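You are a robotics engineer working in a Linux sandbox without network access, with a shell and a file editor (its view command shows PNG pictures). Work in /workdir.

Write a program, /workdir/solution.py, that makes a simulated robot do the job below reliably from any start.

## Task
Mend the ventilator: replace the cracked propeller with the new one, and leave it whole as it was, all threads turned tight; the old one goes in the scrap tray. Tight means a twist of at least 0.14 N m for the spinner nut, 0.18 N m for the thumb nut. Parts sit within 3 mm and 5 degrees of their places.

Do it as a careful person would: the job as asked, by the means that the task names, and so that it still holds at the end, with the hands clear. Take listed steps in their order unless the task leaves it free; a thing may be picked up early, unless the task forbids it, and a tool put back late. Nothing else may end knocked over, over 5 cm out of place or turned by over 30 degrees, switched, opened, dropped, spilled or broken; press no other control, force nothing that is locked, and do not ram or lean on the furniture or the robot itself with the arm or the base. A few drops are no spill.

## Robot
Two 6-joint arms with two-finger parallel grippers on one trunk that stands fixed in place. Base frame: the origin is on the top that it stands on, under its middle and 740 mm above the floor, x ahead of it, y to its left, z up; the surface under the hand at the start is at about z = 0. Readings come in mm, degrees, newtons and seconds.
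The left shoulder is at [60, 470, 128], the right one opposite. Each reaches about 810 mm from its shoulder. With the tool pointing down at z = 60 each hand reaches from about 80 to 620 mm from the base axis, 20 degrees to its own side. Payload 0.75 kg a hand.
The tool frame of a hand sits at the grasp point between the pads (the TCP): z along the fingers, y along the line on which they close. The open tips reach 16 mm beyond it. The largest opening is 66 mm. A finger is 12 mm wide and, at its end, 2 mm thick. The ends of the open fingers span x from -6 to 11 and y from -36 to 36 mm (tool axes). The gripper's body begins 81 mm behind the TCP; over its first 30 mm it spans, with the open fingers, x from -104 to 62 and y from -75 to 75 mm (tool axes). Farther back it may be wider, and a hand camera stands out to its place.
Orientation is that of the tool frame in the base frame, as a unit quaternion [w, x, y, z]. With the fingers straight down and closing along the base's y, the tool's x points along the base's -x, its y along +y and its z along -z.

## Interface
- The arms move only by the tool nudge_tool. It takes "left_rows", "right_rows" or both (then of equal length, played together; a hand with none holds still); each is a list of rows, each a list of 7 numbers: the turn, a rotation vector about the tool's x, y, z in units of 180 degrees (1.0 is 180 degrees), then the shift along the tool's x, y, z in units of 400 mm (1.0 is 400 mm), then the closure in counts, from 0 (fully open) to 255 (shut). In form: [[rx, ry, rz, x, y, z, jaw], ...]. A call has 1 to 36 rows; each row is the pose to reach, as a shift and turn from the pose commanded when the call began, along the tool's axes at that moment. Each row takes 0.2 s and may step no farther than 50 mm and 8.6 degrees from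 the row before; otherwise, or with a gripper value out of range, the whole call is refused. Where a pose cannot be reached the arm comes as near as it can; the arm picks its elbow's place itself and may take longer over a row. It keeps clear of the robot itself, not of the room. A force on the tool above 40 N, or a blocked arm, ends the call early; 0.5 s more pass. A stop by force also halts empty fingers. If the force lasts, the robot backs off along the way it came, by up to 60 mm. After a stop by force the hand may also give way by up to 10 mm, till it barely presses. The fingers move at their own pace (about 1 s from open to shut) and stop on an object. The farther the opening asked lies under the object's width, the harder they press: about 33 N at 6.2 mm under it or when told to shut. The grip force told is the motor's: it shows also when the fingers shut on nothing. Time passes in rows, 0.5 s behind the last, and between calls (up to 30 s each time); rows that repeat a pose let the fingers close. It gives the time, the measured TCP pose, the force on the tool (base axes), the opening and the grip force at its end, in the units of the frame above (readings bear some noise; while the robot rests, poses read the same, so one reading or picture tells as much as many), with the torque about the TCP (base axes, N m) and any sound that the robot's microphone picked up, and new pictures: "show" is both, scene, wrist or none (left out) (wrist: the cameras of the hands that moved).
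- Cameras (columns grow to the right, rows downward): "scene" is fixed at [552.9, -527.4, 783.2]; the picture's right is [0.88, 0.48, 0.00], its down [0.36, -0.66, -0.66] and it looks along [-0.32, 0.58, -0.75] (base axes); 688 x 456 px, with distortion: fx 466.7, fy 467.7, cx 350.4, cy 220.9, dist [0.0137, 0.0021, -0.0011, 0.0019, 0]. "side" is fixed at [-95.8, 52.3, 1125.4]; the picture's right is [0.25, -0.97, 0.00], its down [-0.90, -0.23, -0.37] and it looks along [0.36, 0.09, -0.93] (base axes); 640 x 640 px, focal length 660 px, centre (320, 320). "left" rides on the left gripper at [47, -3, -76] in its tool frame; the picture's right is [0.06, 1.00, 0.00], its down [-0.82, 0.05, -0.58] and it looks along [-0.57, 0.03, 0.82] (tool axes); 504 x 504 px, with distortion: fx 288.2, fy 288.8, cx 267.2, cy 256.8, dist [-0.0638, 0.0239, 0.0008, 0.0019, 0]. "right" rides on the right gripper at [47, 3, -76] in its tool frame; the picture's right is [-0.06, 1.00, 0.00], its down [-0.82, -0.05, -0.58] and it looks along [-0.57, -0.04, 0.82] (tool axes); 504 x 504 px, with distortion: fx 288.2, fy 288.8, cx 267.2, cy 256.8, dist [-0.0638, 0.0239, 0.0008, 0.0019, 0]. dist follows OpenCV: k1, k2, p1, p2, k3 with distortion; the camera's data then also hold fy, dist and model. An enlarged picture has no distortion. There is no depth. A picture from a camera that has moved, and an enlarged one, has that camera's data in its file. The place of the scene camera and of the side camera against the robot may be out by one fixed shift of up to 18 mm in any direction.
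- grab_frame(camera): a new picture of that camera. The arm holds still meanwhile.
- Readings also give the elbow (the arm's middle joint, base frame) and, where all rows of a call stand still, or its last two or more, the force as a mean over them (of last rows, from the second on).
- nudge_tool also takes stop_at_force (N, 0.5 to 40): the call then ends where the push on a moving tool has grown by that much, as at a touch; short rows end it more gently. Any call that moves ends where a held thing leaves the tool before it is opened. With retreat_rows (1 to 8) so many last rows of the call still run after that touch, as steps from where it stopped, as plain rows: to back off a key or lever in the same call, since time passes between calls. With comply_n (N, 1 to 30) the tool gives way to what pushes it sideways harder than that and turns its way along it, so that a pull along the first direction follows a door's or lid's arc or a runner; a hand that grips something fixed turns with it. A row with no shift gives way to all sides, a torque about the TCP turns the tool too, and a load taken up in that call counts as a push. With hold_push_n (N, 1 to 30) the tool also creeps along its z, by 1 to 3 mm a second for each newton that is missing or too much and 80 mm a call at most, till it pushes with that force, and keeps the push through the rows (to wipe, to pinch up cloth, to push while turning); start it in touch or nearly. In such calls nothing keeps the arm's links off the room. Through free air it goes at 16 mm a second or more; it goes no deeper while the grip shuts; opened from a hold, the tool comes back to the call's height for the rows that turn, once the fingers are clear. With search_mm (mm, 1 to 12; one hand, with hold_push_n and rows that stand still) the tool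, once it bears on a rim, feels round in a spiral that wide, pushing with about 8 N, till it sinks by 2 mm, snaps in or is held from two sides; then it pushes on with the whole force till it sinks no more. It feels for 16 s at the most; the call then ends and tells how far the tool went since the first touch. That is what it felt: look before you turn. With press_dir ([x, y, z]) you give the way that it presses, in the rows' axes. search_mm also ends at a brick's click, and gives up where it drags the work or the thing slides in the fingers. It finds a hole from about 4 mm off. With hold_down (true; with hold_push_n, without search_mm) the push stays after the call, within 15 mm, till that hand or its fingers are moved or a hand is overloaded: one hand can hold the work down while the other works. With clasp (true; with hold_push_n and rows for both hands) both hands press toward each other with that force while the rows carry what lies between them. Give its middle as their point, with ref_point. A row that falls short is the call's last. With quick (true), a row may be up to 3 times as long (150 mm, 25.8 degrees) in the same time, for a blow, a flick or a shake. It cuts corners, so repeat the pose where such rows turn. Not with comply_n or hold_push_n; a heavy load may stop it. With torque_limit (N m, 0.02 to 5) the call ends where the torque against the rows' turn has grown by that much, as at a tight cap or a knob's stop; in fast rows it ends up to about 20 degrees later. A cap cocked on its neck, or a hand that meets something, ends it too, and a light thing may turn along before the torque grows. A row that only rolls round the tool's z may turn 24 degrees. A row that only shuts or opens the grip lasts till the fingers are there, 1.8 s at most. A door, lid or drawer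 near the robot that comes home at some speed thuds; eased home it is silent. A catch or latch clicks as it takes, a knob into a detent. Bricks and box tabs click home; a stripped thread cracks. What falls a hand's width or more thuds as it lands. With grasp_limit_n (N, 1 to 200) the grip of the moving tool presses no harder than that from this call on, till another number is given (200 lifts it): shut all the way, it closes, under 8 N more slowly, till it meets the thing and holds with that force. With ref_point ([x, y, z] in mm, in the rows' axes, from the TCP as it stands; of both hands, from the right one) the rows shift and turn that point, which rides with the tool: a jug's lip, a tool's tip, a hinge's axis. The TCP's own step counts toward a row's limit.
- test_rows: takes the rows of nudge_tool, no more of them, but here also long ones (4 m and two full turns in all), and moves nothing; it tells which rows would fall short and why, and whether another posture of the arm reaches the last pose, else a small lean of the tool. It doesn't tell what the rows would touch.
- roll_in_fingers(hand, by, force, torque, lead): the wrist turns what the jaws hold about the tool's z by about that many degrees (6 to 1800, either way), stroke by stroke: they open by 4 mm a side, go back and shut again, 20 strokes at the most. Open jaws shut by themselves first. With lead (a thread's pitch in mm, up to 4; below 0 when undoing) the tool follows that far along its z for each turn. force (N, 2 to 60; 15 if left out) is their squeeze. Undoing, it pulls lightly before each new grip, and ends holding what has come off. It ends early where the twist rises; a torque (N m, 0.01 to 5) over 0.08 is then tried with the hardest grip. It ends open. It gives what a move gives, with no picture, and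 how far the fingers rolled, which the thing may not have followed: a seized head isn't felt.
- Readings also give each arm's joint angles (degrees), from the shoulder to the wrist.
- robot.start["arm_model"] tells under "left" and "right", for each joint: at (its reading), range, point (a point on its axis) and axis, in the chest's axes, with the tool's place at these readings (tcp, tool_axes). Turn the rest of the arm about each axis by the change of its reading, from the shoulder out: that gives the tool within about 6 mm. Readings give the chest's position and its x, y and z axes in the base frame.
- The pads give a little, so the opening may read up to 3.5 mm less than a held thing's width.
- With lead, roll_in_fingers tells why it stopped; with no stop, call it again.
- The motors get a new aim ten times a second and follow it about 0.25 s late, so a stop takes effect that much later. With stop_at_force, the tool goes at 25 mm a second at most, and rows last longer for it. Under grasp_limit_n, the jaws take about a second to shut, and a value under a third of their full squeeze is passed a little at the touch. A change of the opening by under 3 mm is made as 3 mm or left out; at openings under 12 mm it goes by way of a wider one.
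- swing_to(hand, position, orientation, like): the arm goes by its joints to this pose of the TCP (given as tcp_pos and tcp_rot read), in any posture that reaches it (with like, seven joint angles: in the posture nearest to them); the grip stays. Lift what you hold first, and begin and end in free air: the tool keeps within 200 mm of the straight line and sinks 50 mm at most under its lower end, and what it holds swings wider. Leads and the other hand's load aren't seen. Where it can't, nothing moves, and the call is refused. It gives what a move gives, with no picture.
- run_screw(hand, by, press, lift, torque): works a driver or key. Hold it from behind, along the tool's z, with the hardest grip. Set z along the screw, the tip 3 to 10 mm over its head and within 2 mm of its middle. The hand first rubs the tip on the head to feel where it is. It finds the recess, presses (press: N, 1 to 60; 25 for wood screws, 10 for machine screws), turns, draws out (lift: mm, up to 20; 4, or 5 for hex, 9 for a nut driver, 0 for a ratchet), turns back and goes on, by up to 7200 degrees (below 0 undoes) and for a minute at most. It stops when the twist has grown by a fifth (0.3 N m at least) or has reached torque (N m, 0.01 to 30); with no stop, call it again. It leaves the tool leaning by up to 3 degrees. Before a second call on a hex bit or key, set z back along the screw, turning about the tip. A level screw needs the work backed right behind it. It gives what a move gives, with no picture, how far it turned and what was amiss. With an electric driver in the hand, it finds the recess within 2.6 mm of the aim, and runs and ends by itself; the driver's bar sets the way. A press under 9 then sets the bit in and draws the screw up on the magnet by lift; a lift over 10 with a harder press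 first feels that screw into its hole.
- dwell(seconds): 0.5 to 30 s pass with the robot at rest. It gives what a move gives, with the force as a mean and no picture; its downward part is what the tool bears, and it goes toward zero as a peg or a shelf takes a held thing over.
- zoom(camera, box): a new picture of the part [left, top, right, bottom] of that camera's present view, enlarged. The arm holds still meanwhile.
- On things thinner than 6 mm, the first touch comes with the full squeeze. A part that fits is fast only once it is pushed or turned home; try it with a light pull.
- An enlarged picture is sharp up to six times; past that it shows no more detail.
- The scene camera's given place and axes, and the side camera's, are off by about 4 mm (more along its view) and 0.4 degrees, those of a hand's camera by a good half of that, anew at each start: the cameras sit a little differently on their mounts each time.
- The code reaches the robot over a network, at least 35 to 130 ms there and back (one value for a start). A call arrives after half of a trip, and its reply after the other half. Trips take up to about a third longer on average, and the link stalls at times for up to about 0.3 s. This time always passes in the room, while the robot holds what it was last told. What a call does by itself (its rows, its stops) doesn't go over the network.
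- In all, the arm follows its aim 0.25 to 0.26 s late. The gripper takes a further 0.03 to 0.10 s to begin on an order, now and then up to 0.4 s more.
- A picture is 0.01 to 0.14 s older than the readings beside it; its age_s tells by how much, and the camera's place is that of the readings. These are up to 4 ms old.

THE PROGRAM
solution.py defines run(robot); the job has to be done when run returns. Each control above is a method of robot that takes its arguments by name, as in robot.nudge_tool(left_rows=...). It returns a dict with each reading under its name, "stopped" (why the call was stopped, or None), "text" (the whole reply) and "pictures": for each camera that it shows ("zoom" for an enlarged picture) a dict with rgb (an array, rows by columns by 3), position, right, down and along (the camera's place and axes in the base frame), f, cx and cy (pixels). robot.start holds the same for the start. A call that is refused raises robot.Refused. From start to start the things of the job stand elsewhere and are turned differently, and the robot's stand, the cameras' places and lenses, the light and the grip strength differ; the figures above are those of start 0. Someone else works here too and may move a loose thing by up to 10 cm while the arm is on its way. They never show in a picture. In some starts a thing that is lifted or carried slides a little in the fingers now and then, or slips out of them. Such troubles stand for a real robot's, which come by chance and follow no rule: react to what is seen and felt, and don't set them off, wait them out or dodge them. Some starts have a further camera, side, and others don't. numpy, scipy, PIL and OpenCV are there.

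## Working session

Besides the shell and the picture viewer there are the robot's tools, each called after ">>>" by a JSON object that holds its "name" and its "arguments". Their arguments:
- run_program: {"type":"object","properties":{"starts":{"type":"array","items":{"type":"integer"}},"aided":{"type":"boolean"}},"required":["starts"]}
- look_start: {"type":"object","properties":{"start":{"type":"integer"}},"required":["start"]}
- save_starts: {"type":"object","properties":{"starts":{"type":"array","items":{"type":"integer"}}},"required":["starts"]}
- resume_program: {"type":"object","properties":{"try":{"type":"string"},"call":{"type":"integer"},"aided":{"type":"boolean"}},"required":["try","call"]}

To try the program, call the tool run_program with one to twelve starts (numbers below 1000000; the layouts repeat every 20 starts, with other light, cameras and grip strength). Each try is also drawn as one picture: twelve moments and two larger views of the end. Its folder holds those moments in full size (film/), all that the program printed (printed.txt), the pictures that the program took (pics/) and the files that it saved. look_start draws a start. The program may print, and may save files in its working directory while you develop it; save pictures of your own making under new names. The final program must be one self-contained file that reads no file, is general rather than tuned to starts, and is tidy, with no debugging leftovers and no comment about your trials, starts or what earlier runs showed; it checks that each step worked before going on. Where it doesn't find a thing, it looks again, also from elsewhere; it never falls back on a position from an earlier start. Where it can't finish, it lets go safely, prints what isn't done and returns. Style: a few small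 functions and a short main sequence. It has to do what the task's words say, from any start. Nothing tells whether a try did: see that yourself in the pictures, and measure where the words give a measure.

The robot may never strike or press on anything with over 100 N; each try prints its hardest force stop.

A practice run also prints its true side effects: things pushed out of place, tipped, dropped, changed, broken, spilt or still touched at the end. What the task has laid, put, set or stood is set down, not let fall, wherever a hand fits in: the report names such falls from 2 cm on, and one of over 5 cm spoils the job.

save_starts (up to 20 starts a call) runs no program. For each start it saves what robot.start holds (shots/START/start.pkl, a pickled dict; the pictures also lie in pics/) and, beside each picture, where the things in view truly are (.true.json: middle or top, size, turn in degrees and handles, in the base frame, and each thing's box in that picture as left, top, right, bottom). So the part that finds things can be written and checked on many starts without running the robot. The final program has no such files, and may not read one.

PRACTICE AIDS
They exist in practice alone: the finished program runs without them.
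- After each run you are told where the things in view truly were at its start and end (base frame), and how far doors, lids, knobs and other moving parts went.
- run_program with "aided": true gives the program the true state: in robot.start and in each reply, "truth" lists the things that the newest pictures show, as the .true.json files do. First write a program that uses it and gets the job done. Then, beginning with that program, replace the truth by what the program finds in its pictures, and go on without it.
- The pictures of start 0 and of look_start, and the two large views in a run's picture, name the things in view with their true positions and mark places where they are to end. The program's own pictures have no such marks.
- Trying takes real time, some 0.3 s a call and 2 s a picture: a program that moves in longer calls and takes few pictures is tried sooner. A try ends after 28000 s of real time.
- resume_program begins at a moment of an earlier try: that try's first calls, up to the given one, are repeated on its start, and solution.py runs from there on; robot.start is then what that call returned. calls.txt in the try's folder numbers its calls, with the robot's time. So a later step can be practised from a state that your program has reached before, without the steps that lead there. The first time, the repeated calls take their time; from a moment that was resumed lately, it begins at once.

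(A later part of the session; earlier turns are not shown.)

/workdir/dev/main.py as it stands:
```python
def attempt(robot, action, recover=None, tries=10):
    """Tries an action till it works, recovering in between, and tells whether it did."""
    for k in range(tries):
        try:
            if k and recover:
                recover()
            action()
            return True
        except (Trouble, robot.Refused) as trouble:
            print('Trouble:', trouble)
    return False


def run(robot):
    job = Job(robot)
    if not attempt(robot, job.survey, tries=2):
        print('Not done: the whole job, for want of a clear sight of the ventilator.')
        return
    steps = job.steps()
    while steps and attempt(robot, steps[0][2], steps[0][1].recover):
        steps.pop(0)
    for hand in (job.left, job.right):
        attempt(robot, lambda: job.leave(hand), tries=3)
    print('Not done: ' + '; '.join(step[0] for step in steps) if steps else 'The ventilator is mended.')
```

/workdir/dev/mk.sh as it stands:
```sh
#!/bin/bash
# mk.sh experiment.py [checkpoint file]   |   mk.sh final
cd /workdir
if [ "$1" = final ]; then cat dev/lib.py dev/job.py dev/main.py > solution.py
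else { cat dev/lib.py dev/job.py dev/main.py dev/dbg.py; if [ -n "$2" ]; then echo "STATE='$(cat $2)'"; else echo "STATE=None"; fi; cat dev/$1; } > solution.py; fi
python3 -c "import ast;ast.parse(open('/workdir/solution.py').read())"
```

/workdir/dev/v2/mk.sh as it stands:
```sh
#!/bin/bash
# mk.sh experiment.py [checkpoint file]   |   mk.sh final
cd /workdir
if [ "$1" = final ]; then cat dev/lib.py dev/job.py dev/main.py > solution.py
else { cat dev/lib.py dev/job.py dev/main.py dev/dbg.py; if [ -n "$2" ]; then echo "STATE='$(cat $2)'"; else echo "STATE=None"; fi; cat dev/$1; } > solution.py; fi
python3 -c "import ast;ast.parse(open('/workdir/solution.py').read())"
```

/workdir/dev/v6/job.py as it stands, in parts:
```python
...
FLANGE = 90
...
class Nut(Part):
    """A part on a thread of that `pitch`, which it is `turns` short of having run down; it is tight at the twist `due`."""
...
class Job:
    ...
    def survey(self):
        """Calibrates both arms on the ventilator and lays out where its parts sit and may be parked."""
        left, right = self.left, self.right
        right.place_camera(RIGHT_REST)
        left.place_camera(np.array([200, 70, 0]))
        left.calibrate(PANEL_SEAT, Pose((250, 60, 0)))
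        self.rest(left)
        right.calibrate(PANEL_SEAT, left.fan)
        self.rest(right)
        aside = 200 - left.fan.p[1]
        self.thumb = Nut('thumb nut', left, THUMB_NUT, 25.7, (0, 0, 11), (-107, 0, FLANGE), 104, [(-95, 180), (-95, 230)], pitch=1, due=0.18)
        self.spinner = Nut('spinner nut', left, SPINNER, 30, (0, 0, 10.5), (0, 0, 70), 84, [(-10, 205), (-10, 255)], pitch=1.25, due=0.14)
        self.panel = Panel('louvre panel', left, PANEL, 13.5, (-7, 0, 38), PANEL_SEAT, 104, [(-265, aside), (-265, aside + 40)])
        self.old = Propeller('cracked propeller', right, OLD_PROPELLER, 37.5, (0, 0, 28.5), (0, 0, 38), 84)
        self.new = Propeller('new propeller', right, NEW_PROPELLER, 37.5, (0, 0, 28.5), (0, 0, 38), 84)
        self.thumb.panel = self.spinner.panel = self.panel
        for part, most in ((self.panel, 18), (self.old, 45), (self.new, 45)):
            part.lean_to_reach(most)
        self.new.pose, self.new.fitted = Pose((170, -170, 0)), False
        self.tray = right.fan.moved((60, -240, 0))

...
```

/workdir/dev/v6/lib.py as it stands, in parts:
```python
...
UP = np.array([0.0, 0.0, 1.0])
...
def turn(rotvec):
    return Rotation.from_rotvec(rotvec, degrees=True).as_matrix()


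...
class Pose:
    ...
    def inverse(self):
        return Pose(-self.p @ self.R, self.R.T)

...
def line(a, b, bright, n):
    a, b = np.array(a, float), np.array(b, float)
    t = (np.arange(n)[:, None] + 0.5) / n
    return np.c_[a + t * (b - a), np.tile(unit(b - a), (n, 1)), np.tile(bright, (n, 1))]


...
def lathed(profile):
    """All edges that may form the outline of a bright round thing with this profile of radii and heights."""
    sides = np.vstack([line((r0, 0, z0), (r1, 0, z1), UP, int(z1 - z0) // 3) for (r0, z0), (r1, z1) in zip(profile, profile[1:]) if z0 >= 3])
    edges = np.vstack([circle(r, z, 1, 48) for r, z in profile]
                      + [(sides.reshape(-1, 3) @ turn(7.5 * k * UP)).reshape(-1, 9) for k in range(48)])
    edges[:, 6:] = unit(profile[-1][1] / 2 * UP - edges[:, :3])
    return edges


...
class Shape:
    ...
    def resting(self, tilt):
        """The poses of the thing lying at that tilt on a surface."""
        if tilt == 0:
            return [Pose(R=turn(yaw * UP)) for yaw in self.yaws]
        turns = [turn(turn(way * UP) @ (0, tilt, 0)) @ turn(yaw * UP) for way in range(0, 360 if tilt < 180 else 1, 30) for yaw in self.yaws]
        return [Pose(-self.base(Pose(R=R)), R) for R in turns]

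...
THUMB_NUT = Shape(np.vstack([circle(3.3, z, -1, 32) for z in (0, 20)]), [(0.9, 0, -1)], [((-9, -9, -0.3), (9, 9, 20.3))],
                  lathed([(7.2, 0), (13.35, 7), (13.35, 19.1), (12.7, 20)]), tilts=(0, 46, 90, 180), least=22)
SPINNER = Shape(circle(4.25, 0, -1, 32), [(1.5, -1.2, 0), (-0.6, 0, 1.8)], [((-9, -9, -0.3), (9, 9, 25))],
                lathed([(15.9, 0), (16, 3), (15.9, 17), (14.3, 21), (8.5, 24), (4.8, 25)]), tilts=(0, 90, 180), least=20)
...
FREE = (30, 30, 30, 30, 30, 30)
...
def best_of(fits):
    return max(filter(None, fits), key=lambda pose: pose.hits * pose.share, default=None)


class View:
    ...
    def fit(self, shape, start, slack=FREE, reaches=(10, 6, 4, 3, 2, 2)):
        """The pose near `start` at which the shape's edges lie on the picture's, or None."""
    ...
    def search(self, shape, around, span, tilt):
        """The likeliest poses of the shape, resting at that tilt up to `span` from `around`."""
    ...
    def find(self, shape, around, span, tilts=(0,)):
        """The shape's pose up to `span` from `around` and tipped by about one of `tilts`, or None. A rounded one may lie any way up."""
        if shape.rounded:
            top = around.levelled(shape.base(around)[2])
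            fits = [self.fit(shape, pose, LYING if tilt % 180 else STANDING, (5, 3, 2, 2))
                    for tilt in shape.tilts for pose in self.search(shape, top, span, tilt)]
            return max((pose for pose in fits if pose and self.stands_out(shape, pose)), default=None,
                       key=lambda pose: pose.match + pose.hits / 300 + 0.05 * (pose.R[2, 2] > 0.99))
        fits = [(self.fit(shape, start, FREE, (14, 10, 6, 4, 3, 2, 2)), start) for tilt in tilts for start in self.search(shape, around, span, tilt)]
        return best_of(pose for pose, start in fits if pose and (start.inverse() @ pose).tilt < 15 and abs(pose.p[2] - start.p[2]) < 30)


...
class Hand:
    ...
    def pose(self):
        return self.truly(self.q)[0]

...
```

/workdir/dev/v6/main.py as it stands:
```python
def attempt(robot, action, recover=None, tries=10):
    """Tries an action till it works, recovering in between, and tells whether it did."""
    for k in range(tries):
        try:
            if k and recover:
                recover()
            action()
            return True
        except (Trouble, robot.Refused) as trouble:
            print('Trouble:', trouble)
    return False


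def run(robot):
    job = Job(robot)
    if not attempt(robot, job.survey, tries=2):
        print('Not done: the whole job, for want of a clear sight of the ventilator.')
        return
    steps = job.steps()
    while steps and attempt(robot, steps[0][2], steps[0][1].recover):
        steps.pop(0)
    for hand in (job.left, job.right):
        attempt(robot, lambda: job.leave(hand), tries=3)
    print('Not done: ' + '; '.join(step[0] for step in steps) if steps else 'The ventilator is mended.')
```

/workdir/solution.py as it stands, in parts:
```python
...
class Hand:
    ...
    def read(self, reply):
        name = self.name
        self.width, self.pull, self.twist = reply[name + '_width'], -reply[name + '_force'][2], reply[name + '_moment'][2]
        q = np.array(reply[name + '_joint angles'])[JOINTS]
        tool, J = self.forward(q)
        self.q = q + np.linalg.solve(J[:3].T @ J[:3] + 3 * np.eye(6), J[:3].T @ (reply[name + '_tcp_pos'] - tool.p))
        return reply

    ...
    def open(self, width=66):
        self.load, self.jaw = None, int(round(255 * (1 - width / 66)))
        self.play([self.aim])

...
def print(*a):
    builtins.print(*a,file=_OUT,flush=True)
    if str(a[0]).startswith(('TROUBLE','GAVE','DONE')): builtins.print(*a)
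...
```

```bash
cd /workdir; dev/mk.sh final; python3 -m pyflakes solution.py 2>&1 | head; awk 'length>135{print FILENAME":"NR": "length}' solution.py; wc -l solution.py; grep -n "print(\|open(\|truth\|TODO\|debug\|start [0-9]" solution.py; python3 - <<'E'
import ast,re,collections
src=open('/workdir/solution.py').read(); t=ast.parse(src)
names=set()
for n in ast.walk(t):
    if isinstance(n,(ast.FunctionDef,ast.ClassDef)): names.add(n.name)
    if isinstance(n,ast.Name) and isinstance(n.ctx,ast.Store): names.add(n.id)
    if isinstance(n,ast.Attribute) and isinstance(n.ctx,ast.Store): names.add(n.attr)
print([n for n in names if len(re.findall(r'\b'+n+r'\b',src))<2])
print(sorted(((n.end_lineno-n.lineno+1,n.name) for n in ast.walk(t) if isinstance(n,ast.FunctionDef)),reverse=True)[:8])
E
```

```text
python3.13: No module named pyflakes
solution.py:103: 141
solution.py:135: 141
solution.py:298: 136
solution.py:305: 149
solution.py:306: 136
solution.py:1007: 141
solution.py:1008: 138
1078 solution.py
526:    def open(self, width=66):
647:        self.hand.open(self.width + 15)
675:        hand.open()
718:        hand.open(self.width + 15)
764:        self.hand.open()
806:            hand.open(min(self.width + 20, 66))
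911:        hand.open(self.width + 10)
1020:        hand.open()
1064:            print('Trouble:', trouble)
1071:        print('Not done: the whole job, for want of a clear sight of the ventilator.')
1078:    print('Not done: ' + '; '.join(step[0] for step in steps) if steps else 'The ventilator is mended.')
['__call__', '__matmul__']
[(22, 'search'), (20, 'survey'), (19, 'fit'), (18, 'fasten'), (17, 'move'), (16, 'take_off'), (16, 'scrap'), (16, 'calibrate')]
```

```bash
cd /workdir; python3 - <<'E'
def sub(f,pairs):
    s=open(f).read()
    for a,b in pairs:
        assert s.count(a)==1,a
        s=s.replace(a,b)
    open(f,'w').write(s)
sub('dev/lib.py',[
("""    sides = np.vstack([line((r0, 0, z0), (r1, 0, z1), UP, int(z1 - z0) // 3) for (r0, z0), (r1, z1) in zip(profile, profile[1:]) if z0 >= 3])
""","""    sides = np.vstack([line((r0, 0, z0), (r1, 0, z1), UP, int(z1 - z0) // 3)
                       for (r0, z0), (r1, z1) in zip(profile, profile[1:]) if z0 >= 3])
"""),
("""        turns = [turn(turn(way * UP) @ (0, tilt, 0)) @ turn(yaw * UP) for way in range(0, 360 if tilt < 180 else 1, 30) for yaw in self.yaws]
""","""        ways = range(0, 360, 30) if tilt < 180 else [0]
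        turns = [turn(turn(way * UP) @ (0, tilt, 0)) @ turn(yaw * UP) for way in ways for yaw in self.yaws]
"""),
('''        """The shape's pose up to `span` from `around` and tipped by about one of `tilts`, or None. A rounded one may lie any way up."""
''','''        """The shape's pose up to `span` from `around`, tipped by about one of `tilts` (a nut: any way up), or None."""
'''),
("""        fits = [(self.fit(shape, start, FREE, (14, 10, 6, 4, 3, 2, 2)), start) for tilt in tilts for start in self.search(shape, around, span, tilt)]
        return best_of(pose for pose, start in fits if pose and (start.inverse() @ pose).tilt < 15 and abs(pose.p[2] - start.p[2]) < 30)
""","""        starts = [start for tilt in tilts for start in self.search(shape, around, span, tilt)]
        fits = [self.fit(shape, start, FREE, (14, 10, 6, 4, 3, 2, 2)) for start in starts]
        return best_of(pose for pose, start in zip(fits, starts)
                       if pose and (start.inverse() @ pose).tilt < 15 and abs(pose.p[2] - start.p[2]) < 30)
"""),
])
sub('dev/job.py',[
("""        self.thumb = Nut('thumb nut', left, THUMB_NUT, 25.7, (0, 0, 11), (-107, 0, FLANGE), 104, [(-95, 180), (-95, 230)], pitch=1, due=0.18)
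        self.spinner = Nut('spinner nut', left, SPINNER, 30, (0, 0, 10.5), (0, 0, 70), 84, [(-10, 205), (-10, 255)], pitch=1.25, due=0.14)
""","""        self.thumb = Nut('thumb nut', left, THUMB_NUT, 25.7, (0, 0, 11), (-107, 0, FLANGE), 104, [(-95, 180), (-95, 230)],
                         pitch=1, due=0.18)
        self.spinner = Nut('spinner nut', left, SPINNER, 30, (0, 0, 10.5), (0, 0, 70), 84, [(-10, 205), (-10, 255)],
                           pitch=1.25, due=0.14)
""")])
sub('dev/main.py',[("except (Trouble, robot.Refused) as trouble:","except (Trouble, robot.Refused, np.linalg.LinAlgError) as trouble:")])
E
dev/mk.sh final; awk 'length>132{print FILENAME":"NR": "length}' solution.py; mkdir -p dev/v7; cp dev/lib.py dev/job.py dev/main.py solution.py dev/v7/; md5sum solution.py
```

```text
solution.py:369: 135
solution.py:909: 134
dc18a43c57d32f899b0f05caff908903  solution.py
```

>>> {"name": "run_program", "arguments": {"starts": [500,501,502,503,504,505,506,507,508,509,510,511]}}

```text
start 500: the program ran to its end; ended at 816 s after 459 calls; force stops 0; side effects: none; picture: runs/076_start500/film.png
truly, at the start (base frame, mm): propeller middle [184.0, -102.0, 16.0], turned 41.0 degrees; louvre panel middle [307.0, 100.0, 105.0], turned -90.0 degrees; spinner nut middle [320.0, 100.0, 83.0], turned -90.0 degrees; thumb nut middle [213.0, 100.0, 100.0], turned -90.0 degrees; cracked propeller middle [321.0, 100.0, 54.0], turned -90.0 degrees; scrap tray top [420.0, -150.0, 4.0], turned -90.0 degrees; scrap tray middle [420.0, -150.0, 15.0], turned -90.0 degrees
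truly, at the end (base frame, mm): propeller middle [319.0, 102.0, 54.0], turned 31.0 degrees; louvre panel middle [307.0, 100.0, 105.0], turned -90.0 degrees; spinner nut middle [320.0, 100.0, 83.0], turned -67.0 degrees; thumb nut middle [213.0, 100.0, 100.0], turned -97.0 degrees; cracked propeller middle [421.0, -147.0, 20.0], turned -113.0 degrees; scrap tray top [420.0, -150.0, 4.0], turned -90.0 degrees; scrap tray middle [420.0, -150.0, 15.0], turned -90.0 degrees; fan leaflet middle [528.0, 476.0, 133.0], turned -94.0 degrees
Trouble: the new propeller slipped out of the fingers
The ventilator is mended.

start 501: the program ran to its end; ended at 784 s after 435 calls; force stops 0; side effects: none; picture: runs/076_start501/film.png
truly, at the start (base frame, mm): propeller middle [175.0, -70.0, 16.0], turned 162.0 degrees; louvre panel middle [407.0, 100.0, 105.0], turned -90.0 degrees; spinner nut middle [420.0, 100.0, 83.0], turned -90.0 degrees; thumb nut middle [313.0, 100.0, 100.0], turned -90.0 degrees; cracked propeller middle [421.0, 100.0, 54.0], turned -90.0 degrees; scrap tray top [520.0, -150.0, 4.0], turned -90.0 degrees; scrap tray middle [520.0, -150.0, 15.0], turned -90.0 degrees
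truly, at the end (base frame, mm): propeller middle [418.0, 99.0, 54.0], turned 143.0 degrees; louvre panel middle [407.0, 100.0, 105.0], turned -90.0 degrees; spinner nut middle [420.0, 100.0, 83.0], turned -68.0 degrees; thumb nut middle [313.0, 100.0, 100.0], turned -100.0 degrees; cracked propeller middle [520.0, -144.0, 20.0], turned -114.0 degrees; scrap tray top [520.0, -150.0, 4.0], turned -90.0 degrees; scrap tray middle [520.0, -150.0, 15.0], turned -90.0 degrees
The ventilator is mended.

start 502: the program ran to its end; ended at 795 s after 437 calls; force stops 0; side effects: none; picture: runs/076_start502/film.png
truly, at the start (base frame, mm): propeller middle [174.0, -109.0, 16.0], turned 121.0 degrees; louvre panel middle [357.0, 100.0, 105.0], turned -90.0 degrees; spinner nut middle [370.0, 100.0, 83.0], turned -90.0 degrees; thumb nut middle [263.0, 100.0, 100.0], turned -90.0 degrees; cracked propeller middle [371.0, 100.0, 54.0], turned -90.0 degrees; scrap tray top [470.0, -150.0, 4.0], turned -90.0 degrees; scrap tray middle [470.0, -150.0, 15.0], turned -90.0 degrees
truly, at the end (base frame, mm): propeller middle [369.0, 101.0, 54.0], turned 110.0 degrees; louvre panel middle [357.0, 101.0, 105.0], turned -90.0 degrees; spinner nut middle [370.0, 100.0, 83.0], turned -67.0 degrees; thumb nut middle [263.0, 100.0, 100.0], turned -79.0 degrees; cracked propeller middle [472.0, -150.0, 20.0], turned -113.0 degrees; scrap tray top [470.0, -150.0, 4.0], turned -90.0 degrees; scrap tray middle [470.0, -150.0, 15.0], turned -90.0 degrees
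The ventilator is mended.

start 503: the program ran to its end; ended at 833 s after 469 calls; force stops 0; side effects: none; picture: runs/076_start503/film.png
truly, at the start (base frame, mm): propeller middle [181.0, -140.0, 16.0], turned 112.0 degrees; louvre panel middle [357.0, 100.0, 105.0], turned -90.0 degrees; spinner nut middle [370.0, 100.0, 83.0], turned -90.0 degrees; thumb nut middle [263.0, 100.0, 100.0], turned -90.0 degrees; cracked propeller middle [371.0, 100.0, 54.0], turned -90.0 degrees; scrap tray top [470.0, -150.0, 4.0], turned -90.0 degrees; scrap tray middle [470.0, -150.0, 15.0], turned -90.0 degrees; fan leaflet middle [634.0, 333.0, 133.0], turned -92.0 degrees
truly, at the end (base frame, mm): propeller middle [369.0, 101.0, 54.0], turned 104.0 degrees; louvre panel middle [357.0, 101.0, 105.0], turned -90.0 degrees; spinner nut middle [370.0, 100.0, 83.0], turned -63.0 degrees; thumb nut middle [263.0, 100.0, 100.0], turned -94.0 degrees; cracked propeller middle [473.0, -148.0, 20.0], turned -112.0 degrees; scrap tray top [470.0, -150.0, 4.0], turned -90.0 degrees; scrap tray middle [470.0, -150.0, 15.0], turned -90.0 degrees
The ventilator is mended.

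start 504: the program ran to its end; ended at 758 s after 431 calls; force stops 0; side effects: none; picture: runs/076_start504/film.png
truly, at the start (base frame, mm): propeller middle [121.0, -186.0, 16.0], turned -105.0 degrees; louvre panel middle [207.0, 50.0, 105.0], turned -90.0 degrees; spinner nut middle [220.0, 50.0, 83.0], turned -90.0 degrees; thumb nut middle [113.0, 50.0, 100.0], turned -90.0 degrees; cracked propeller middle [221.0, 50.0, 54.0], turned -90.0 degrees; scrap tray top [320.0, -200.0, 4.0], turned -90.0 degrees; scrap tray middle [320.0, -200.0, 15.0], turned -90.0 degrees; fan leaflet middle [456.0, 418.0, 133.0], turned -106.0 degrees
truly, at the end (base frame, mm): propeller middle [221.0, 49.0, 54.0], turned -109.0 degrees; louvre panel middle [207.0, 51.0, 105.0], turned -90.0 degrees; spinner nut middle [220.0, 50.0, 83.0], turned -63.0 degrees; thumb nut middle [113.0, 50.0, 100.0], turned -60.0 degrees; cracked propeller middle [323.0, -199.0, 20.0], turned -117.0 degrees; scrap tray top [320.0, -200.0, 4.0], turned -90.0 degrees; scrap tray middle [320.0, -200.0, 15.0], turned -90.0 degrees; fan leaflet middle [456.0, 418.0, 133.0], turned -106.0 degrees
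The ventilator is mended.

start 505: the program ran to its end; ended at 834 s after 466 calls; force stops 0; side effects: none; picture: runs/076_start505/film.png
truly, at the start (base frame, mm): propeller middle [71.0, -181.0, 16.0], turned 35.0 degrees; louvre panel middle [257.0, 50.0, 105.0], turned -90.0 degrees; spinner nut middle [270.0, 50.0, 83.0], turned -90.0 degrees; thumb nut middle [163.0, 50.0, 100.0], turned -90.0 degrees; cracked propeller middle [271.0, 50.0, 54.0], turned -90.0 degrees; scrap tray top [370.0, -200.0, 4.0], turned -90.0 degrees; scrap tray middle [370.0, -200.0, 15.0], turned -90.0 degrees; fan leaflet middle [484.0, 399.0, 133.0], turned -104.0 degrees
truly, at the end (base frame, mm): propeller middle [270.0, 51.0, 54.0], turned 15.0 degrees; louvre panel middle [257.0, 49.0, 105.0], turned -90.0 degrees; spinner nut middle [270.0, 50.0, 83.0], turned -52.0 degrees; thumb nut middle [163.0, 50.0, 100.0], turned 131.0 degrees; cracked propeller middle [372.0, -199.0, 20.0], turned -116.0 degrees; scrap tray top [370.0, -200.0, 4.0], turned -90.0 degrees; scrap tray middle [370.0, -200.0, 15.0], turned -90.0 degrees; fan leaflet middle [484.0, 399.0, 133.0], turned -104.0 degrees
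The ventilator is mended.

start 506: the program ran to its end; ended at 777 s after 457 calls; force stops 0; side effects: none; picture: runs/076_start506/film.png
truly, at the start (base frame, mm): propeller middle [125.0, -180.0, 16.0], turned -140.0 degrees; louvre panel middle [257.0, 100.0, 105.0], turned -90.0 degrees; spinner nut middle [270.0, 100.0, 83.0], turned -90.0 degrees; thumb nut middle [163.0, 100.0, 100.0], turned -90.0 degrees; cracked propeller middle [271.0, 100.0, 54.0], turned -90.0 degrees; scrap tray top [370.0, -150.0, 4.0], turned -90.0 degrees; scrap tray middle [370.0, -150.0, 15.0], turned -90.0 degrees; fan leaflet middle [439.0, 456.0, 133.0], turned -77.0 degrees
truly, at the end (base frame, mm): propeller middle [270.0, 98.0, 54.0], turned -146.0 degrees; louvre panel middle [257.0, 101.0, 105.0], turned -90.0 degrees; spinner nut middle [270.0, 100.0, 83.0], turned -51.0 degrees; thumb nut middle [163.0, 100.0, 100.0], turned -93.0 degrees; cracked propeller middle [373.0, -150.0, 20.0], turned -119.0 degrees; scrap tray top [370.0, -150.0, 4.0], turned -90.0 degrees; fan leaflet middle [439.0, 456.0, 133.0], turned -77.0 degrees; scrap tray middle [370.0, -150.0, 15.0], turned -90.0 degrees
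The ventilator is mended.

start 507: the program ran to its end; ended at 820 s after 452 calls; force stops 0; side effects: none; picture: runs/076_start507/film.png
truly, at the start (base frame, mm): propeller middle [161.0, -123.0, 16.0], turned -151.0 degrees; louvre panel middle [357.0, 100.0, 105.0], turned -90.0 degrees; spinner nut middle [370.0, 100.0, 83.0], turned -90.0 degrees; thumb nut middle [263.0, 100.0, 100.0], turned -90.0 degrees; cracked propeller middle [371.0, 100.0, 54.0], turned -90.0 degrees; scrap tray top [470.0, -150.0, 4.0], turned -90.0 degrees; scrap tray middle [470.0, -150.0, 15.0], turned -90.0 degrees; fan leaflet middle [589.0, 447.0, 133.0], turned -80.0 degrees
truly, at the end (base frame, mm): propeller middle [370.0, 99.0, 54.0], turned -163.0 degrees; louvre panel middle [357.0, 100.0, 105.0], turned -90.0 degrees; spinner nut middle [370.0, 100.0, 83.0], turned -82.0 degrees; thumb nut middle [263.0, 100.0, 100.0], turned -96.0 degrees; cracked propeller middle [471.0, -149.0, 20.0], turned -110.0 degrees; scrap tray top [470.0, -150.0, 4.0], turned -90.0 degrees; scrap tray middle [470.0, -150.0, 15.0], turned -90.0 degrees
The ventilator is mended.

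start 508: the program ran to its end; ended at 906 s after 520 calls; force stops 0; side effects: none; picture: runs/076_start508/film.png
truly, at the start (base frame, mm): propeller middle [207.0, -90.0, 16.0], turned 56.0 degrees; louvre panel middle [407.0, 50.0, 105.0], turned -90.0 degrees; spinner nut middle [420.0, 50.0, 83.0], turned -90.0 degrees; thumb nut middle [313.0, 50.0, 100.0], turned -90.0 degrees; cracked propeller middle [421.0, 50.0, 54.0], turned -90.0 degrees; scrap tray top [520.0, -200.0, 4.0], turned -90.0 degrees; scrap tray middle [520.0, -200.0, 15.0], turned -90.0 degrees; fan leaflet middle [673.0, 244.0, 133.0], turned -81.0 degrees
truly, at the end (base frame, mm): propeller middle [419.0, 51.0, 54.0], turned 43.0 degrees; louvre panel middle [407.0, 49.0, 105.0], turned -90.0 degrees; spinner nut middle [420.0, 50.0, 83.0], turned -94.0 degrees; thumb nut middle [313.0, 50.0, 100.0], turned -140.0 degrees; cracked propeller middle [523.0, -198.0, 20.0], turned -115.0 degrees; scrap tray top [520.0, -200.0, 4.0], turned -90.0 degrees; scrap tray middle [520.0, -200.0, 15.0], turned -90.0 degrees
Trouble: the thumb nut slipped out of the fingers
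Trouble: the cracked propeller slipped out of the fingers
The ventilator is mended.

start 509: the program ran to its end; ended at 763 s after 432 calls; force stops 0; side effects: none; picture: runs/076_start509/film.png
truly, at the start (base frame, mm): propeller middle [86.0, -179.0, 16.0], turned -112.0 degrees; louvre panel middle [207.0, 50.0, 105.0], turned -90.0 degrees; spinner nut middle [220.0, 50.0, 83.0], turned -90.0 degrees; thumb nut middle [113.0, 50.0, 100.0], turned -90.0 degrees; cracked propeller middle [221.0, 50.0, 54.0], turned -90.0 degrees; scrap tray top [320.0, -200.0, 4.0], turned -90.0 degrees; scrap tray middle [320.0, -200.0, 15.0], turned -90.0 degrees; fan leaflet middle [476.0, 256.0, 133.0], turned -91.0 degrees
truly, at the end (base frame, mm): propeller middle [221.0, 49.0, 54.0], turned -124.0 degrees; louvre panel middle [207.0, 50.0, 105.0], turned -90.0 degrees; spinner nut middle [220.0, 50.0, 83.0], turned -53.0 degrees; thumb nut middle [113.0, 50.0, 100.0], turned -60.0 degrees; cracked propeller middle [322.0, -200.0, 20.0], turned -117.0 degrees; scrap tray top [320.0, -200.0, 4.0], turned -90.0 degrees; scrap tray middle [320.0, -200.0, 15.0], turned -90.0 degrees; fan leaflet middle [476.0, 256.0, 133.0], turned -91.0 degrees
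The ventilator is mended.

start 510: the program ran to its end; ended at 804 s after 455 calls; force stops 0; side effects: none; picture: runs/076_start510/film.png
truly, at the start (base frame, mm): propeller middle [174.0, -65.0, 16.0], turned 84.0 degrees; louvre panel middle [407.0, 50.0, 105.0], turned -90.0 degrees; spinner nut middle [420.0, 50.0, 83.0], turned -90.0 degrees; thumb nut middle [313.0, 50.0, 100.0], turned -90.0 degrees; cracked propeller middle [421.0, 50.0, 54.0], turned -90.0 degrees; scrap tray top [520.0, -200.0, 4.0], turned -90.0 degrees; scrap tray middle [520.0, -200.0, 15.0], turned -90.0 degrees
truly, at the end (base frame, mm): propeller middle [419.0, 51.0, 54.0], turned 65.0 degrees; louvre panel middle [407.0, 50.0, 105.0], turned -90.0 degrees; spinner nut middle [420.0, 50.0, 83.0], turned -83.0 degrees; thumb nut middle [313.0, 50.0, 100.0], turned -97.0 degrees; cracked propeller middle [520.0, -201.0, 20.0], turned -114.0 degrees; scrap tray top [520.0, -200.0, 4.0], turned -90.0 degrees; scrap tray middle [520.0, -200.0, 15.0], turned -90.0 degrees
The ventilator is mended.

start 511: the program ran to its end; ended at 806 s after 452 calls; force stops 0; side effects: none; picture: runs/076_start511/film.png
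truly, at the start (base frame, mm): propeller middle [168.0, -111.0, 16.0], turned -20.0 degrees; louvre panel middle [357.0, 100.0, 105.0], turned -90.0 degrees; spinner nut middle [370.0, 100.0, 83.0], turned -90.0 degrees; thumb nut middle [263.0, 100.0, 100.0], turned -90.0 degrees; cracked propeller middle [371.0, 100.0, 54.0], turned -90.0 degrees; scrap tray top [470.0, -150.0, 4.0], turned -90.0 degrees; scrap tray middle [470.0, -150.0, 15.0], turned -90.0 degrees
truly, at the end (base frame, mm): propeller middle [371.0, 102.0, 54.0], turned -32.0 degrees; louvre panel middle [357.0, 101.0, 105.0], turned -90.0 degrees; spinner nut middle [370.0, 100.0, 83.0], turned -77.0 degrees; thumb nut middle [263.0, 100.0, 100.0], turned -95.0 degrees; cracked propeller middle [472.0, -151.0, 20.0], turned -113.0 degrees; scrap tray top [470.0, -150.0, 4.0], turned -90.0 degrees; scrap tray middle [470.0, -150.0, 15.0], turned -90.0 degrees
The ventilator is mended.
```

>>> {"name": "run_program", "arguments": {"starts": [512,513,514,515,516,517,518,519,7304,7326,7341,7357]}}

```text
start 512: the program ran to its end; ended at 822 s after 442 calls; force stops 0; side effects: none; picture: runs/077_start512/film.png
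truly, at the start (base frame, mm): propeller middle [188.0, -45.0, 16.0], turned -70.0 degrees; louvre panel middle [407.0, 100.0, 105.0], turned -90.0 degrees; spinner nut middle [420.0, 100.0, 83.0], turned -90.0 degrees; thumb nut middle [313.0, 100.0, 100.0], turned -90.0 degrees; cracked propeller middle [421.0, 100.0, 54.0], turned -90.0 degrees; scrap tray top [520.0, -150.0, 4.0], turned -90.0 degrees; scrap tray middle [520.0, -150.0, 15.0], turned -90.0 degrees; fan leaflet middle [701.0, 286.0, 133.0], turned -87.0 degrees
truly, at the end (base frame, mm): propeller middle [422.0, 100.0, 54.0], turned -85.0 degrees; louvre panel middle [407.0, 101.0, 105.0], turned -90.0 degrees; spinner nut middle [420.0, 100.0, 83.0], turned -72.0 degrees; thumb nut middle [313.0, 100.0, 100.0], turned -14.0 degrees; cracked propeller middle [519.0, -147.0, 20.0], turned -112.0 degrees; scrap tray top [520.0, -150.0, 4.0], turned -90.0 degrees
The ventilator is mended.

start 513: the program ran to its end; ended at 751 s after 424 calls; force stops 0; side effects: none; picture: runs/077_start513/film.png
truly, at the start (base frame, mm): propeller middle [156.0, -215.0, 16.0], turned 114.0 degrees; louvre panel middle [307.0, 0.0, 105.0], turned -90.0 degrees; spinner nut middle [320.0, 0.0, 83.0], turned -90.0 degrees; thumb nut middle [213.0, 0.0, 100.0], turned -90.0 degrees; cracked propeller middle [321.0, 0.0, 54.0], turned -90.0 degrees; scrap tray top [420.0, -250.0, 4.0], turned -90.0 degrees; scrap tray middle [420.0, -250.0, 15.0], turned -90.0 degrees; fan leaflet middle [562.0, 349.0, 133.0], turned -93.0 degrees
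truly, at the end (base frame, mm): propeller middle [319.0, 0.0, 54.0], turned 105.0 degrees; louvre panel middle [308.0, 0.0, 105.0], turned -90.0 degrees; spinner nut middle [320.0, 0.0, 83.0], turned -59.0 degrees; thumb nut middle [213.0, 0.0, 100.0], turned -96.0 degrees; cracked propeller middle [421.0, -249.0, 20.0], turned -114.0 degrees; scrap tray top [420.0, -250.0, 4.0], turned -90.0 degrees; scrap tray middle [420.0, -250.0, 15.0], turned -90.0 degrees; fan leaflet middle [562.0, 349.0, 133.0], turned -93.0 degrees
The ventilator is mended.

start 514: the program ran to its end; ended at 775 s after 433 calls; force stops 0; side effects: none; picture: runs/077_start514/film.png
truly, at the start (base frame, mm): propeller middle [263.0, -132.0, 16.0], turned -94.0 degrees; louvre panel middle [357.0, 100.0, 105.0], turned -90.0 degrees; spinner nut middle [370.0, 100.0, 83.0], turned -90.0 degrees; thumb nut middle [263.0, 100.0, 100.0], turned -90.0 degrees; cracked propeller middle [371.0, 100.0, 54.0], turned -90.0 degrees; scrap tray top [470.0, -150.0, 4.0], turned -90.0 degrees; scrap tray middle [470.0, -150.0, 15.0], turned -90.0 degrees; fan leaflet middle [613.0, 349.0, 133.0], turned -82.0 degrees
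truly, at the end (base frame, mm): propeller middle [371.0, 100.0, 54.0], turned -98.0 degrees; louvre panel middle [357.0, 101.0, 105.0], turned -90.0 degrees; spinner nut middle [370.0, 100.0, 83.0], turned -77.0 degrees; thumb nut middle [263.0, 100.0, 100.0], turned -95.0 degrees; cracked propeller middle [472.0, -150.0, 20.0], turned -110.0 degrees; scrap tray top [470.0, -150.0, 4.0], turned -90.0 degrees; scrap tray middle [470.0, -150.0, 15.0], turned -90.0 degrees
The ventilator is mended.

start 515: the program ran to its end; ended at 823 s after 477 calls; force stops 0; side effects: none; picture: runs/077_start515/film.png
truly, at the start (base frame, mm): propeller middle [143.0, -168.0, 16.0], turned -25.0 degrees; louvre panel middle [257.0, 50.0, 105.0], turned -90.0 degrees; spinner nut middle [270.0, 50.0, 83.0], turned -90.0 degrees; thumb nut middle [163.0, 50.0, 100.0], turned -90.0 degrees; cracked propeller middle [271.0, 50.0, 54.0], turned -90.0 degrees; scrap tray top [370.0, -200.0, 4.0], turned -90.0 degrees; scrap tray middle [370.0, -200.0, 15.0], turned -90.0 degrees
truly, at the end (base frame, mm): propeller middle [271.0, 50.0, 54.0], turned -39.0 degrees; louvre panel middle [257.0, 51.0, 105.0], turned -90.0 degrees; spinner nut middle [270.0, 50.0, 83.0], turned -55.0 degrees; thumb nut middle [163.0, 50.0, 100.0], turned -110.0 degrees; cracked propeller middle [372.0, -203.0, 20.0], turned -117.0 degrees; scrap tray top [370.0, -200.0, 4.0], turned -90.0 degrees; scrap tray middle [370.0, -200.0, 15.0], turned -90.0 degrees; fan leaflet middle [520.0, 423.0, 133.0], turned -98.0 degrees
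Trouble: the new propeller slipped out of the fingers
The ventilator is mended.

start 516: the program ran to its end; ended at 802 s after 459 calls; force stops 0; side effects: none; picture: runs/077_start516/film.png
truly, at the start (base frame, mm): propeller middle [171.0, -41.0, 16.0], turned 64.0 degrees; louvre panel middle [407.0, 50.0, 105.0], turned -90.0 degrees; spinner nut middle [420.0, 50.0, 83.0], turned -90.0 degrees; thumb nut middle [313.0, 50.0, 100.0], turned -90.0 degrees; cracked propeller middle [421.0, 50.0, 54.0], turned -90.0 degrees; scrap tray top [520.0, -200.0, 4.0], turned -90.0 degrees; scrap tray middle [520.0, -200.0, 15.0], turned -90.0 degrees; fan leaflet middle [587.0, 439.0, 133.0], turned -76.0 degrees
truly, at the end (base frame, mm): propeller middle [419.0, 52.0, 54.0], turned 45.0 degrees; louvre panel middle [407.0, 50.0, 105.0], turned -90.0 degrees; spinner nut middle [420.0, 50.0, 83.0], turned -76.0 degrees; thumb nut middle [313.0, 50.0, 100.0], turned -93.0 degrees; cracked propeller middle [520.0, -199.0, 20.0], turned -115.0 degrees; scrap tray top [520.0, -200.0, 4.0], turned -90.0 degrees; scrap tray middle [520.0, -200.0, 15.0], turned -90.0 degrees
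The ventilator is mended.

start 517: the program ran to its end; ended at 807 s after 441 calls; force stops 0; side effects: none; picture: runs/077_start517/film.png
truly, at the start (base frame, mm): propeller middle [170.0, -67.0, 16.0], turned -140.0 degrees; louvre panel middle [357.0, 100.0, 105.0], turned -90.0 degrees; spinner nut middle [370.0, 100.0, 83.0], turned -90.0 degrees; thumb nut middle [263.0, 100.0, 100.0], turned -90.0 degrees; cracked propeller middle [371.0, 100.0, 54.0], turned -90.0 degrees; scrap tray top [470.0, -150.0, 4.0], turned -90.0 degrees; scrap tray middle [470.0, -150.0, 15.0], turned -90.0 degrees; fan leaflet middle [627.0, 336.0, 133.0], turned -80.0 degrees
truly, at the end (base frame, mm): propeller middle [370.0, 99.0, 54.0], turned -153.0 degrees; louvre panel middle [357.0, 101.0, 105.0], turned -90.0 degrees; spinner nut middle [370.0, 100.0, 83.0], turned -65.0 degrees; thumb nut middle [263.0, 100.0, 100.0], turned -111.0 degrees; cracked propeller middle [471.0, -150.0, 20.0], turned -110.0 degrees; scrap tray top [470.0, -150.0, 4.0], turned -90.0 degrees; scrap tray middle [470.0, -150.0, 15.0], turned -90.0 degrees
The ventilator is mended.

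start 518: the program ran to its end; ended at 836 s after 458 calls; force stops 0; side effects: none; picture: runs/077_start518/film.png
truly, at the start (base frame, mm): propeller middle [174.0, -264.0, 16.0], turned -163.0 degrees; louvre panel middle [307.0, 0.0, 105.0], turned -90.0 degrees; spinner nut middle [320.0, 0.0, 83.0], turned -90.0 degrees; thumb nut middle [213.0, 0.0, 100.0], turned -90.0 degrees; cracked propeller middle [321.0, 0.0, 54.0], turned -90.0 degrees; scrap tray top [420.0, -250.0, 4.0], turned -90.0 degrees; scrap tray middle [420.0, -250.0, 15.0], turned -90.0 degrees
truly, at the end (base frame, mm): propeller middle [320.0, -2.0, 54.0], turned -161.0 degrees; louvre panel middle [308.0, 0.0, 105.0], turned -90.0 degrees; spinner nut middle [320.0, 0.0, 83.0], turned -48.0 degrees; thumb nut middle [213.0, 0.0, 100.0], turned -95.0 degrees; cracked propeller middle [421.0, -250.0, 20.0], turned -119.0 degrees; scrap tray top [420.0, -250.0, 4.0], turned -90.0 degrees; scrap tray middle [420.0, -250.0, 15.0], turned -90.0 degrees; fan leaflet middle [536.0, 371.0, 133.0], turned -72.0 degrees
The ventilator is mended.

start 519: the program ran to its end; ended at 770 s after 438 calls; force stops 0; side effects: none; picture: runs/077_start519/film.png
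truly, at the start (base frame, mm): propeller middle [73.0, -250.0, 16.0], turned 146.0 degrees; louvre panel middle [257.0, 0.0, 105.0], turned -90.0 degrees; spinner nut middle [270.0, 0.0, 83.0], turned -90.0 degrees; thumb nut middle [163.0, 0.0, 100.0], turned -90.0 degrees; cracked propeller middle [271.0, 0.0, 54.0], turned -90.0 degrees; scrap tray top [370.0, -250.0, 4.0], turned -90.0 degrees; scrap tray middle [370.0, -250.0, 15.0], turned -90.0 degrees; fan leaflet middle [478.0, 345.0, 133.0], turned -78.0 degrees
truly, at the end (base frame, mm): propeller middle [268.0, -1.0, 54.0], turned 125.0 degrees; louvre panel middle [258.0, 0.0, 105.0], turned -90.0 degrees; spinner nut middle [270.0, 0.0, 83.0], turned -54.0 degrees; thumb nut middle [163.0, 0.0, 100.0], turned -97.0 degrees; cracked propeller middle [372.0, -251.0, 20.0], turned -119.0 degrees; scrap tray top [370.0, -250.0, 4.0], turned -90.0 degrees; scrap tray middle [370.0, -250.0, 15.0], turned -90.0 degrees; fan leaflet middle [478.0, 345.0, 133.0], turned -78.0 degrees
The ventilator is mended.

start 7304: the program ran to its end; ended at 785 s after 433 calls; force stops 0; side effects: none; picture: runs/077_start7304/film.png
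truly, at the start (base frame, mm): propeller middle [121.0, -186.0, 16.0], turned -105.0 degrees; louvre panel middle [207.0, 50.0, 105.0], turned -90.0 degrees; spinner nut middle [220.0, 50.0, 83.0], turned -90.0 degrees; thumb nut middle [113.0, 50.0, 100.0], turned -90.0 degrees; cracked propeller middle [221.0, 50.0, 54.0], turned -90.0 degrees; scrap tray top [320.0, -200.0, 4.0], turned -90.0 degrees; scrap tray middle [320.0, -200.0, 15.0], turned -90.0 degrees; fan leaflet middle [456.0, 418.0, 133.0], turned -106.0 degrees
truly, at the end (base frame, mm): propeller middle [221.0, 49.0, 54.0], turned -110.0 degrees; louvre panel middle [207.0, 51.0, 105.0], turned -90.0 degrees; spinner nut middle [220.0, 50.0, 83.0], turned -56.0 degrees; thumb nut middle [113.0, 50.0, 100.0], turned -59.0 degrees; cracked propeller middle [323.0, -200.0, 20.0], turned -118.0 degrees; scrap tray top [320.0, -200.0, 4.0], turned -90.0 degrees; scrap tray middle [320.0, -200.0, 15.0], turned -90.0 degrees; fan leaflet middle [456.0, 418.0, 133.0], turned -106.0 degrees
The ventilator is mended.

start 7326: the program ran to its end; ended at 770 s after 440 calls; force stops 0; side effects: none; picture: runs/077_start7326/film.png
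truly, at the start (base frame, mm): propeller middle [125.0, -180.0, 16.0], turned -140.0 degrees; louvre panel middle [257.0, 100.0, 105.0], turned -90.0 degrees; spinner nut middle [270.0, 100.0, 83.0], turned -90.0 degrees; thumb nut middle [163.0, 100.0, 100.0], turned -90.0 degrees; cracked propeller middle [271.0, 100.0, 54.0], turned -90.0 degrees; scrap tray top [370.0, -150.0, 4.0], turned -90.0 degrees; scrap tray middle [370.0, -150.0, 15.0], turned -90.0 degrees; fan leaflet middle [439.0, 456.0, 133.0], turned -77.0 degrees
truly, at the end (base frame, mm): propeller middle [271.0, 99.0, 54.0], turned -148.0 degrees; louvre panel middle [257.0, 101.0, 105.0], turned -90.0 degrees; spinner nut middle [270.0, 100.0, 83.0], turned -50.0 degrees; thumb nut middle [163.0, 100.0, 100.0], turned -72.0 degrees; cracked propeller middle [372.0, -150.0, 20.0], turned -114.0 degrees; scrap tray top [370.0, -150.0, 4.0], turned -90.0 degrees; scrap tray middle [370.0, -150.0, 15.0], turned -90.0 degrees; fan leaflet middle [439.0, 456.0, 133.0], turned -77.0 degrees
The ventilator is mended.

start 7341: the program ran to its end; ended at 986 s after 545 calls; force stops 0; side effects: none; picture: runs/077_start7341/film.png
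truly, at the start (base frame, mm): propeller middle [175.0, -70.0, 16.0], turned 162.0 degrees; louvre panel middle [407.0, 100.0, 105.0], turned -90.0 degrees; spinner nut middle [420.0, 100.0, 83.0], turned -90.0 degrees; thumb nut middle [313.0, 100.0, 100.0], turned -90.0 degrees; cracked propeller middle [421.0, 100.0, 54.0], turned -90.0 degrees; scrap tray top [520.0, -150.0, 4.0], turned -90.0 degrees; scrap tray middle [520.0, -150.0, 15.0], turned -90.0 degrees
truly, at the end (base frame, mm): propeller middle [419.0, 100.0, 54.0], turned 145.0 degrees; louvre panel middle [407.0, 101.0, 105.0], turned -90.0 degrees; spinner nut middle [420.0, 100.0, 83.0], turned -65.0 degrees; thumb nut middle [313.0, 100.0, 100.0], turned -63.0 degrees; cracked propeller middle [521.0, -143.0, 20.0], turned -112.0 degrees; scrap tray top [520.0, -150.0, 4.0], turned -90.0 degrees; scrap tray middle [520.0, -150.0, 15.0], turned -90.0 degrees
Trouble: the thumb nut slipped out of the fingers
The ventilator is mended.

start 7357: the program ran to its end; ended at 935 s after 528 calls; force stops 0; side effects: none; picture: runs/077_start7357/film.png
truly, at the start (base frame, mm): propeller middle [170.0, -67.0, 16.0], turned -140.0 degrees; louvre panel middle [357.0, 100.0, 105.0], turned -90.0 degrees; spinner nut middle [370.0, 100.0, 83.0], turned -90.0 degrees; thumb nut middle [263.0, 100.0, 100.0], turned -90.0 degrees; cracked propeller middle [371.0, 100.0, 54.0], turned -90.0 degrees; scrap tray top [470.0, -150.0, 4.0], turned -90.0 degrees; scrap tray middle [470.0, -150.0, 15.0], turned -90.0 degrees; fan leaflet middle [627.0, 336.0, 133.0], turned -80.0 degrees
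truly, at the end (base frame, mm): propeller middle [370.0, 98.0, 54.0], turned -153.0 degrees; louvre panel middle [357.0, 101.0, 105.0], turned -90.0 degrees; spinner nut middle [370.0, 100.0, 83.0], turned -79.0 degrees; thumb nut middle [263.0, 100.0, 100.0], turned 146.0 degrees; cracked propeller middle [471.0, -149.0, 20.0], turned -110.0 degrees; scrap tray top [470.0, -150.0, 4.0], turned -90.0 degrees; scrap tray middle [470.0, -150.0, 15.0], turned -90.0 degrees
Trouble: the thumb nut slipped out of the fingers
Trouble: the thumb nut slipped out of the fingers
The ventilator is mended.
```

View /workdir/runs/076_start508/film.png

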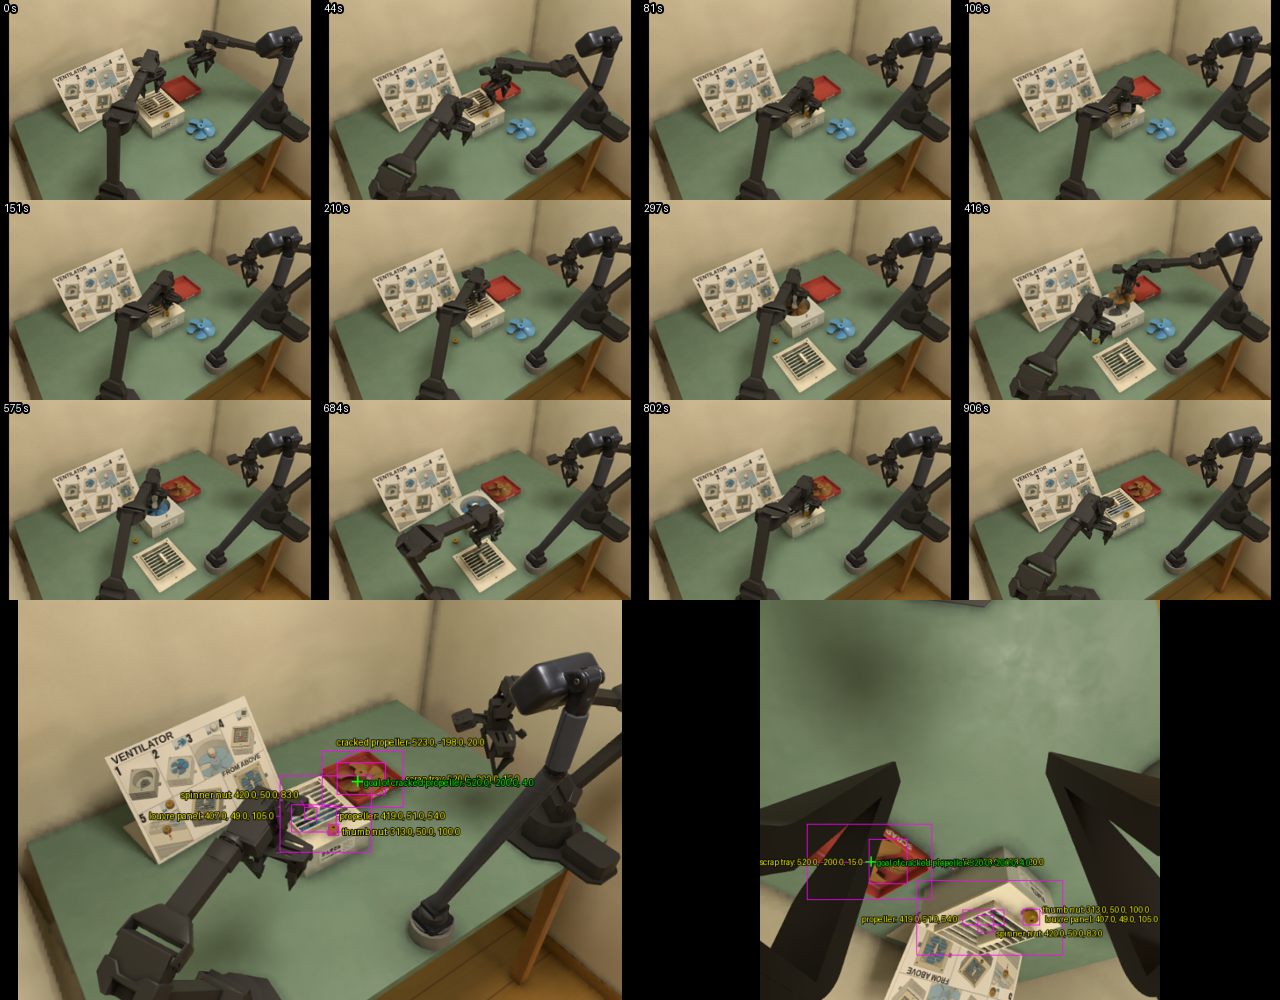

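```bash
cd /workdir && md5sum solution.py dev/v7/solution.py && python3 -m py_compile solution.py && wc -l solution.py && grep -nE "open\(|pickle|truth|imwrite|\.save\(|np\.load" solution.py | head
```

```text
dc18a43c57d32f899b0f05caff908903  solution.py
dc18a43c57d32f899b0f05caff908903  dev/v7/solution.py
1084 solution.py
530:    def open(self, width=66):
651:        self.hand.open(self.width + 15)
679:        hand.open()
722:        hand.open(self.width + 15)
768:        self.hand.open()
810:            hand.open(min(self.width + 20, 66))
915:        hand.open(self.width + 10)
1026:        hand.open()
```

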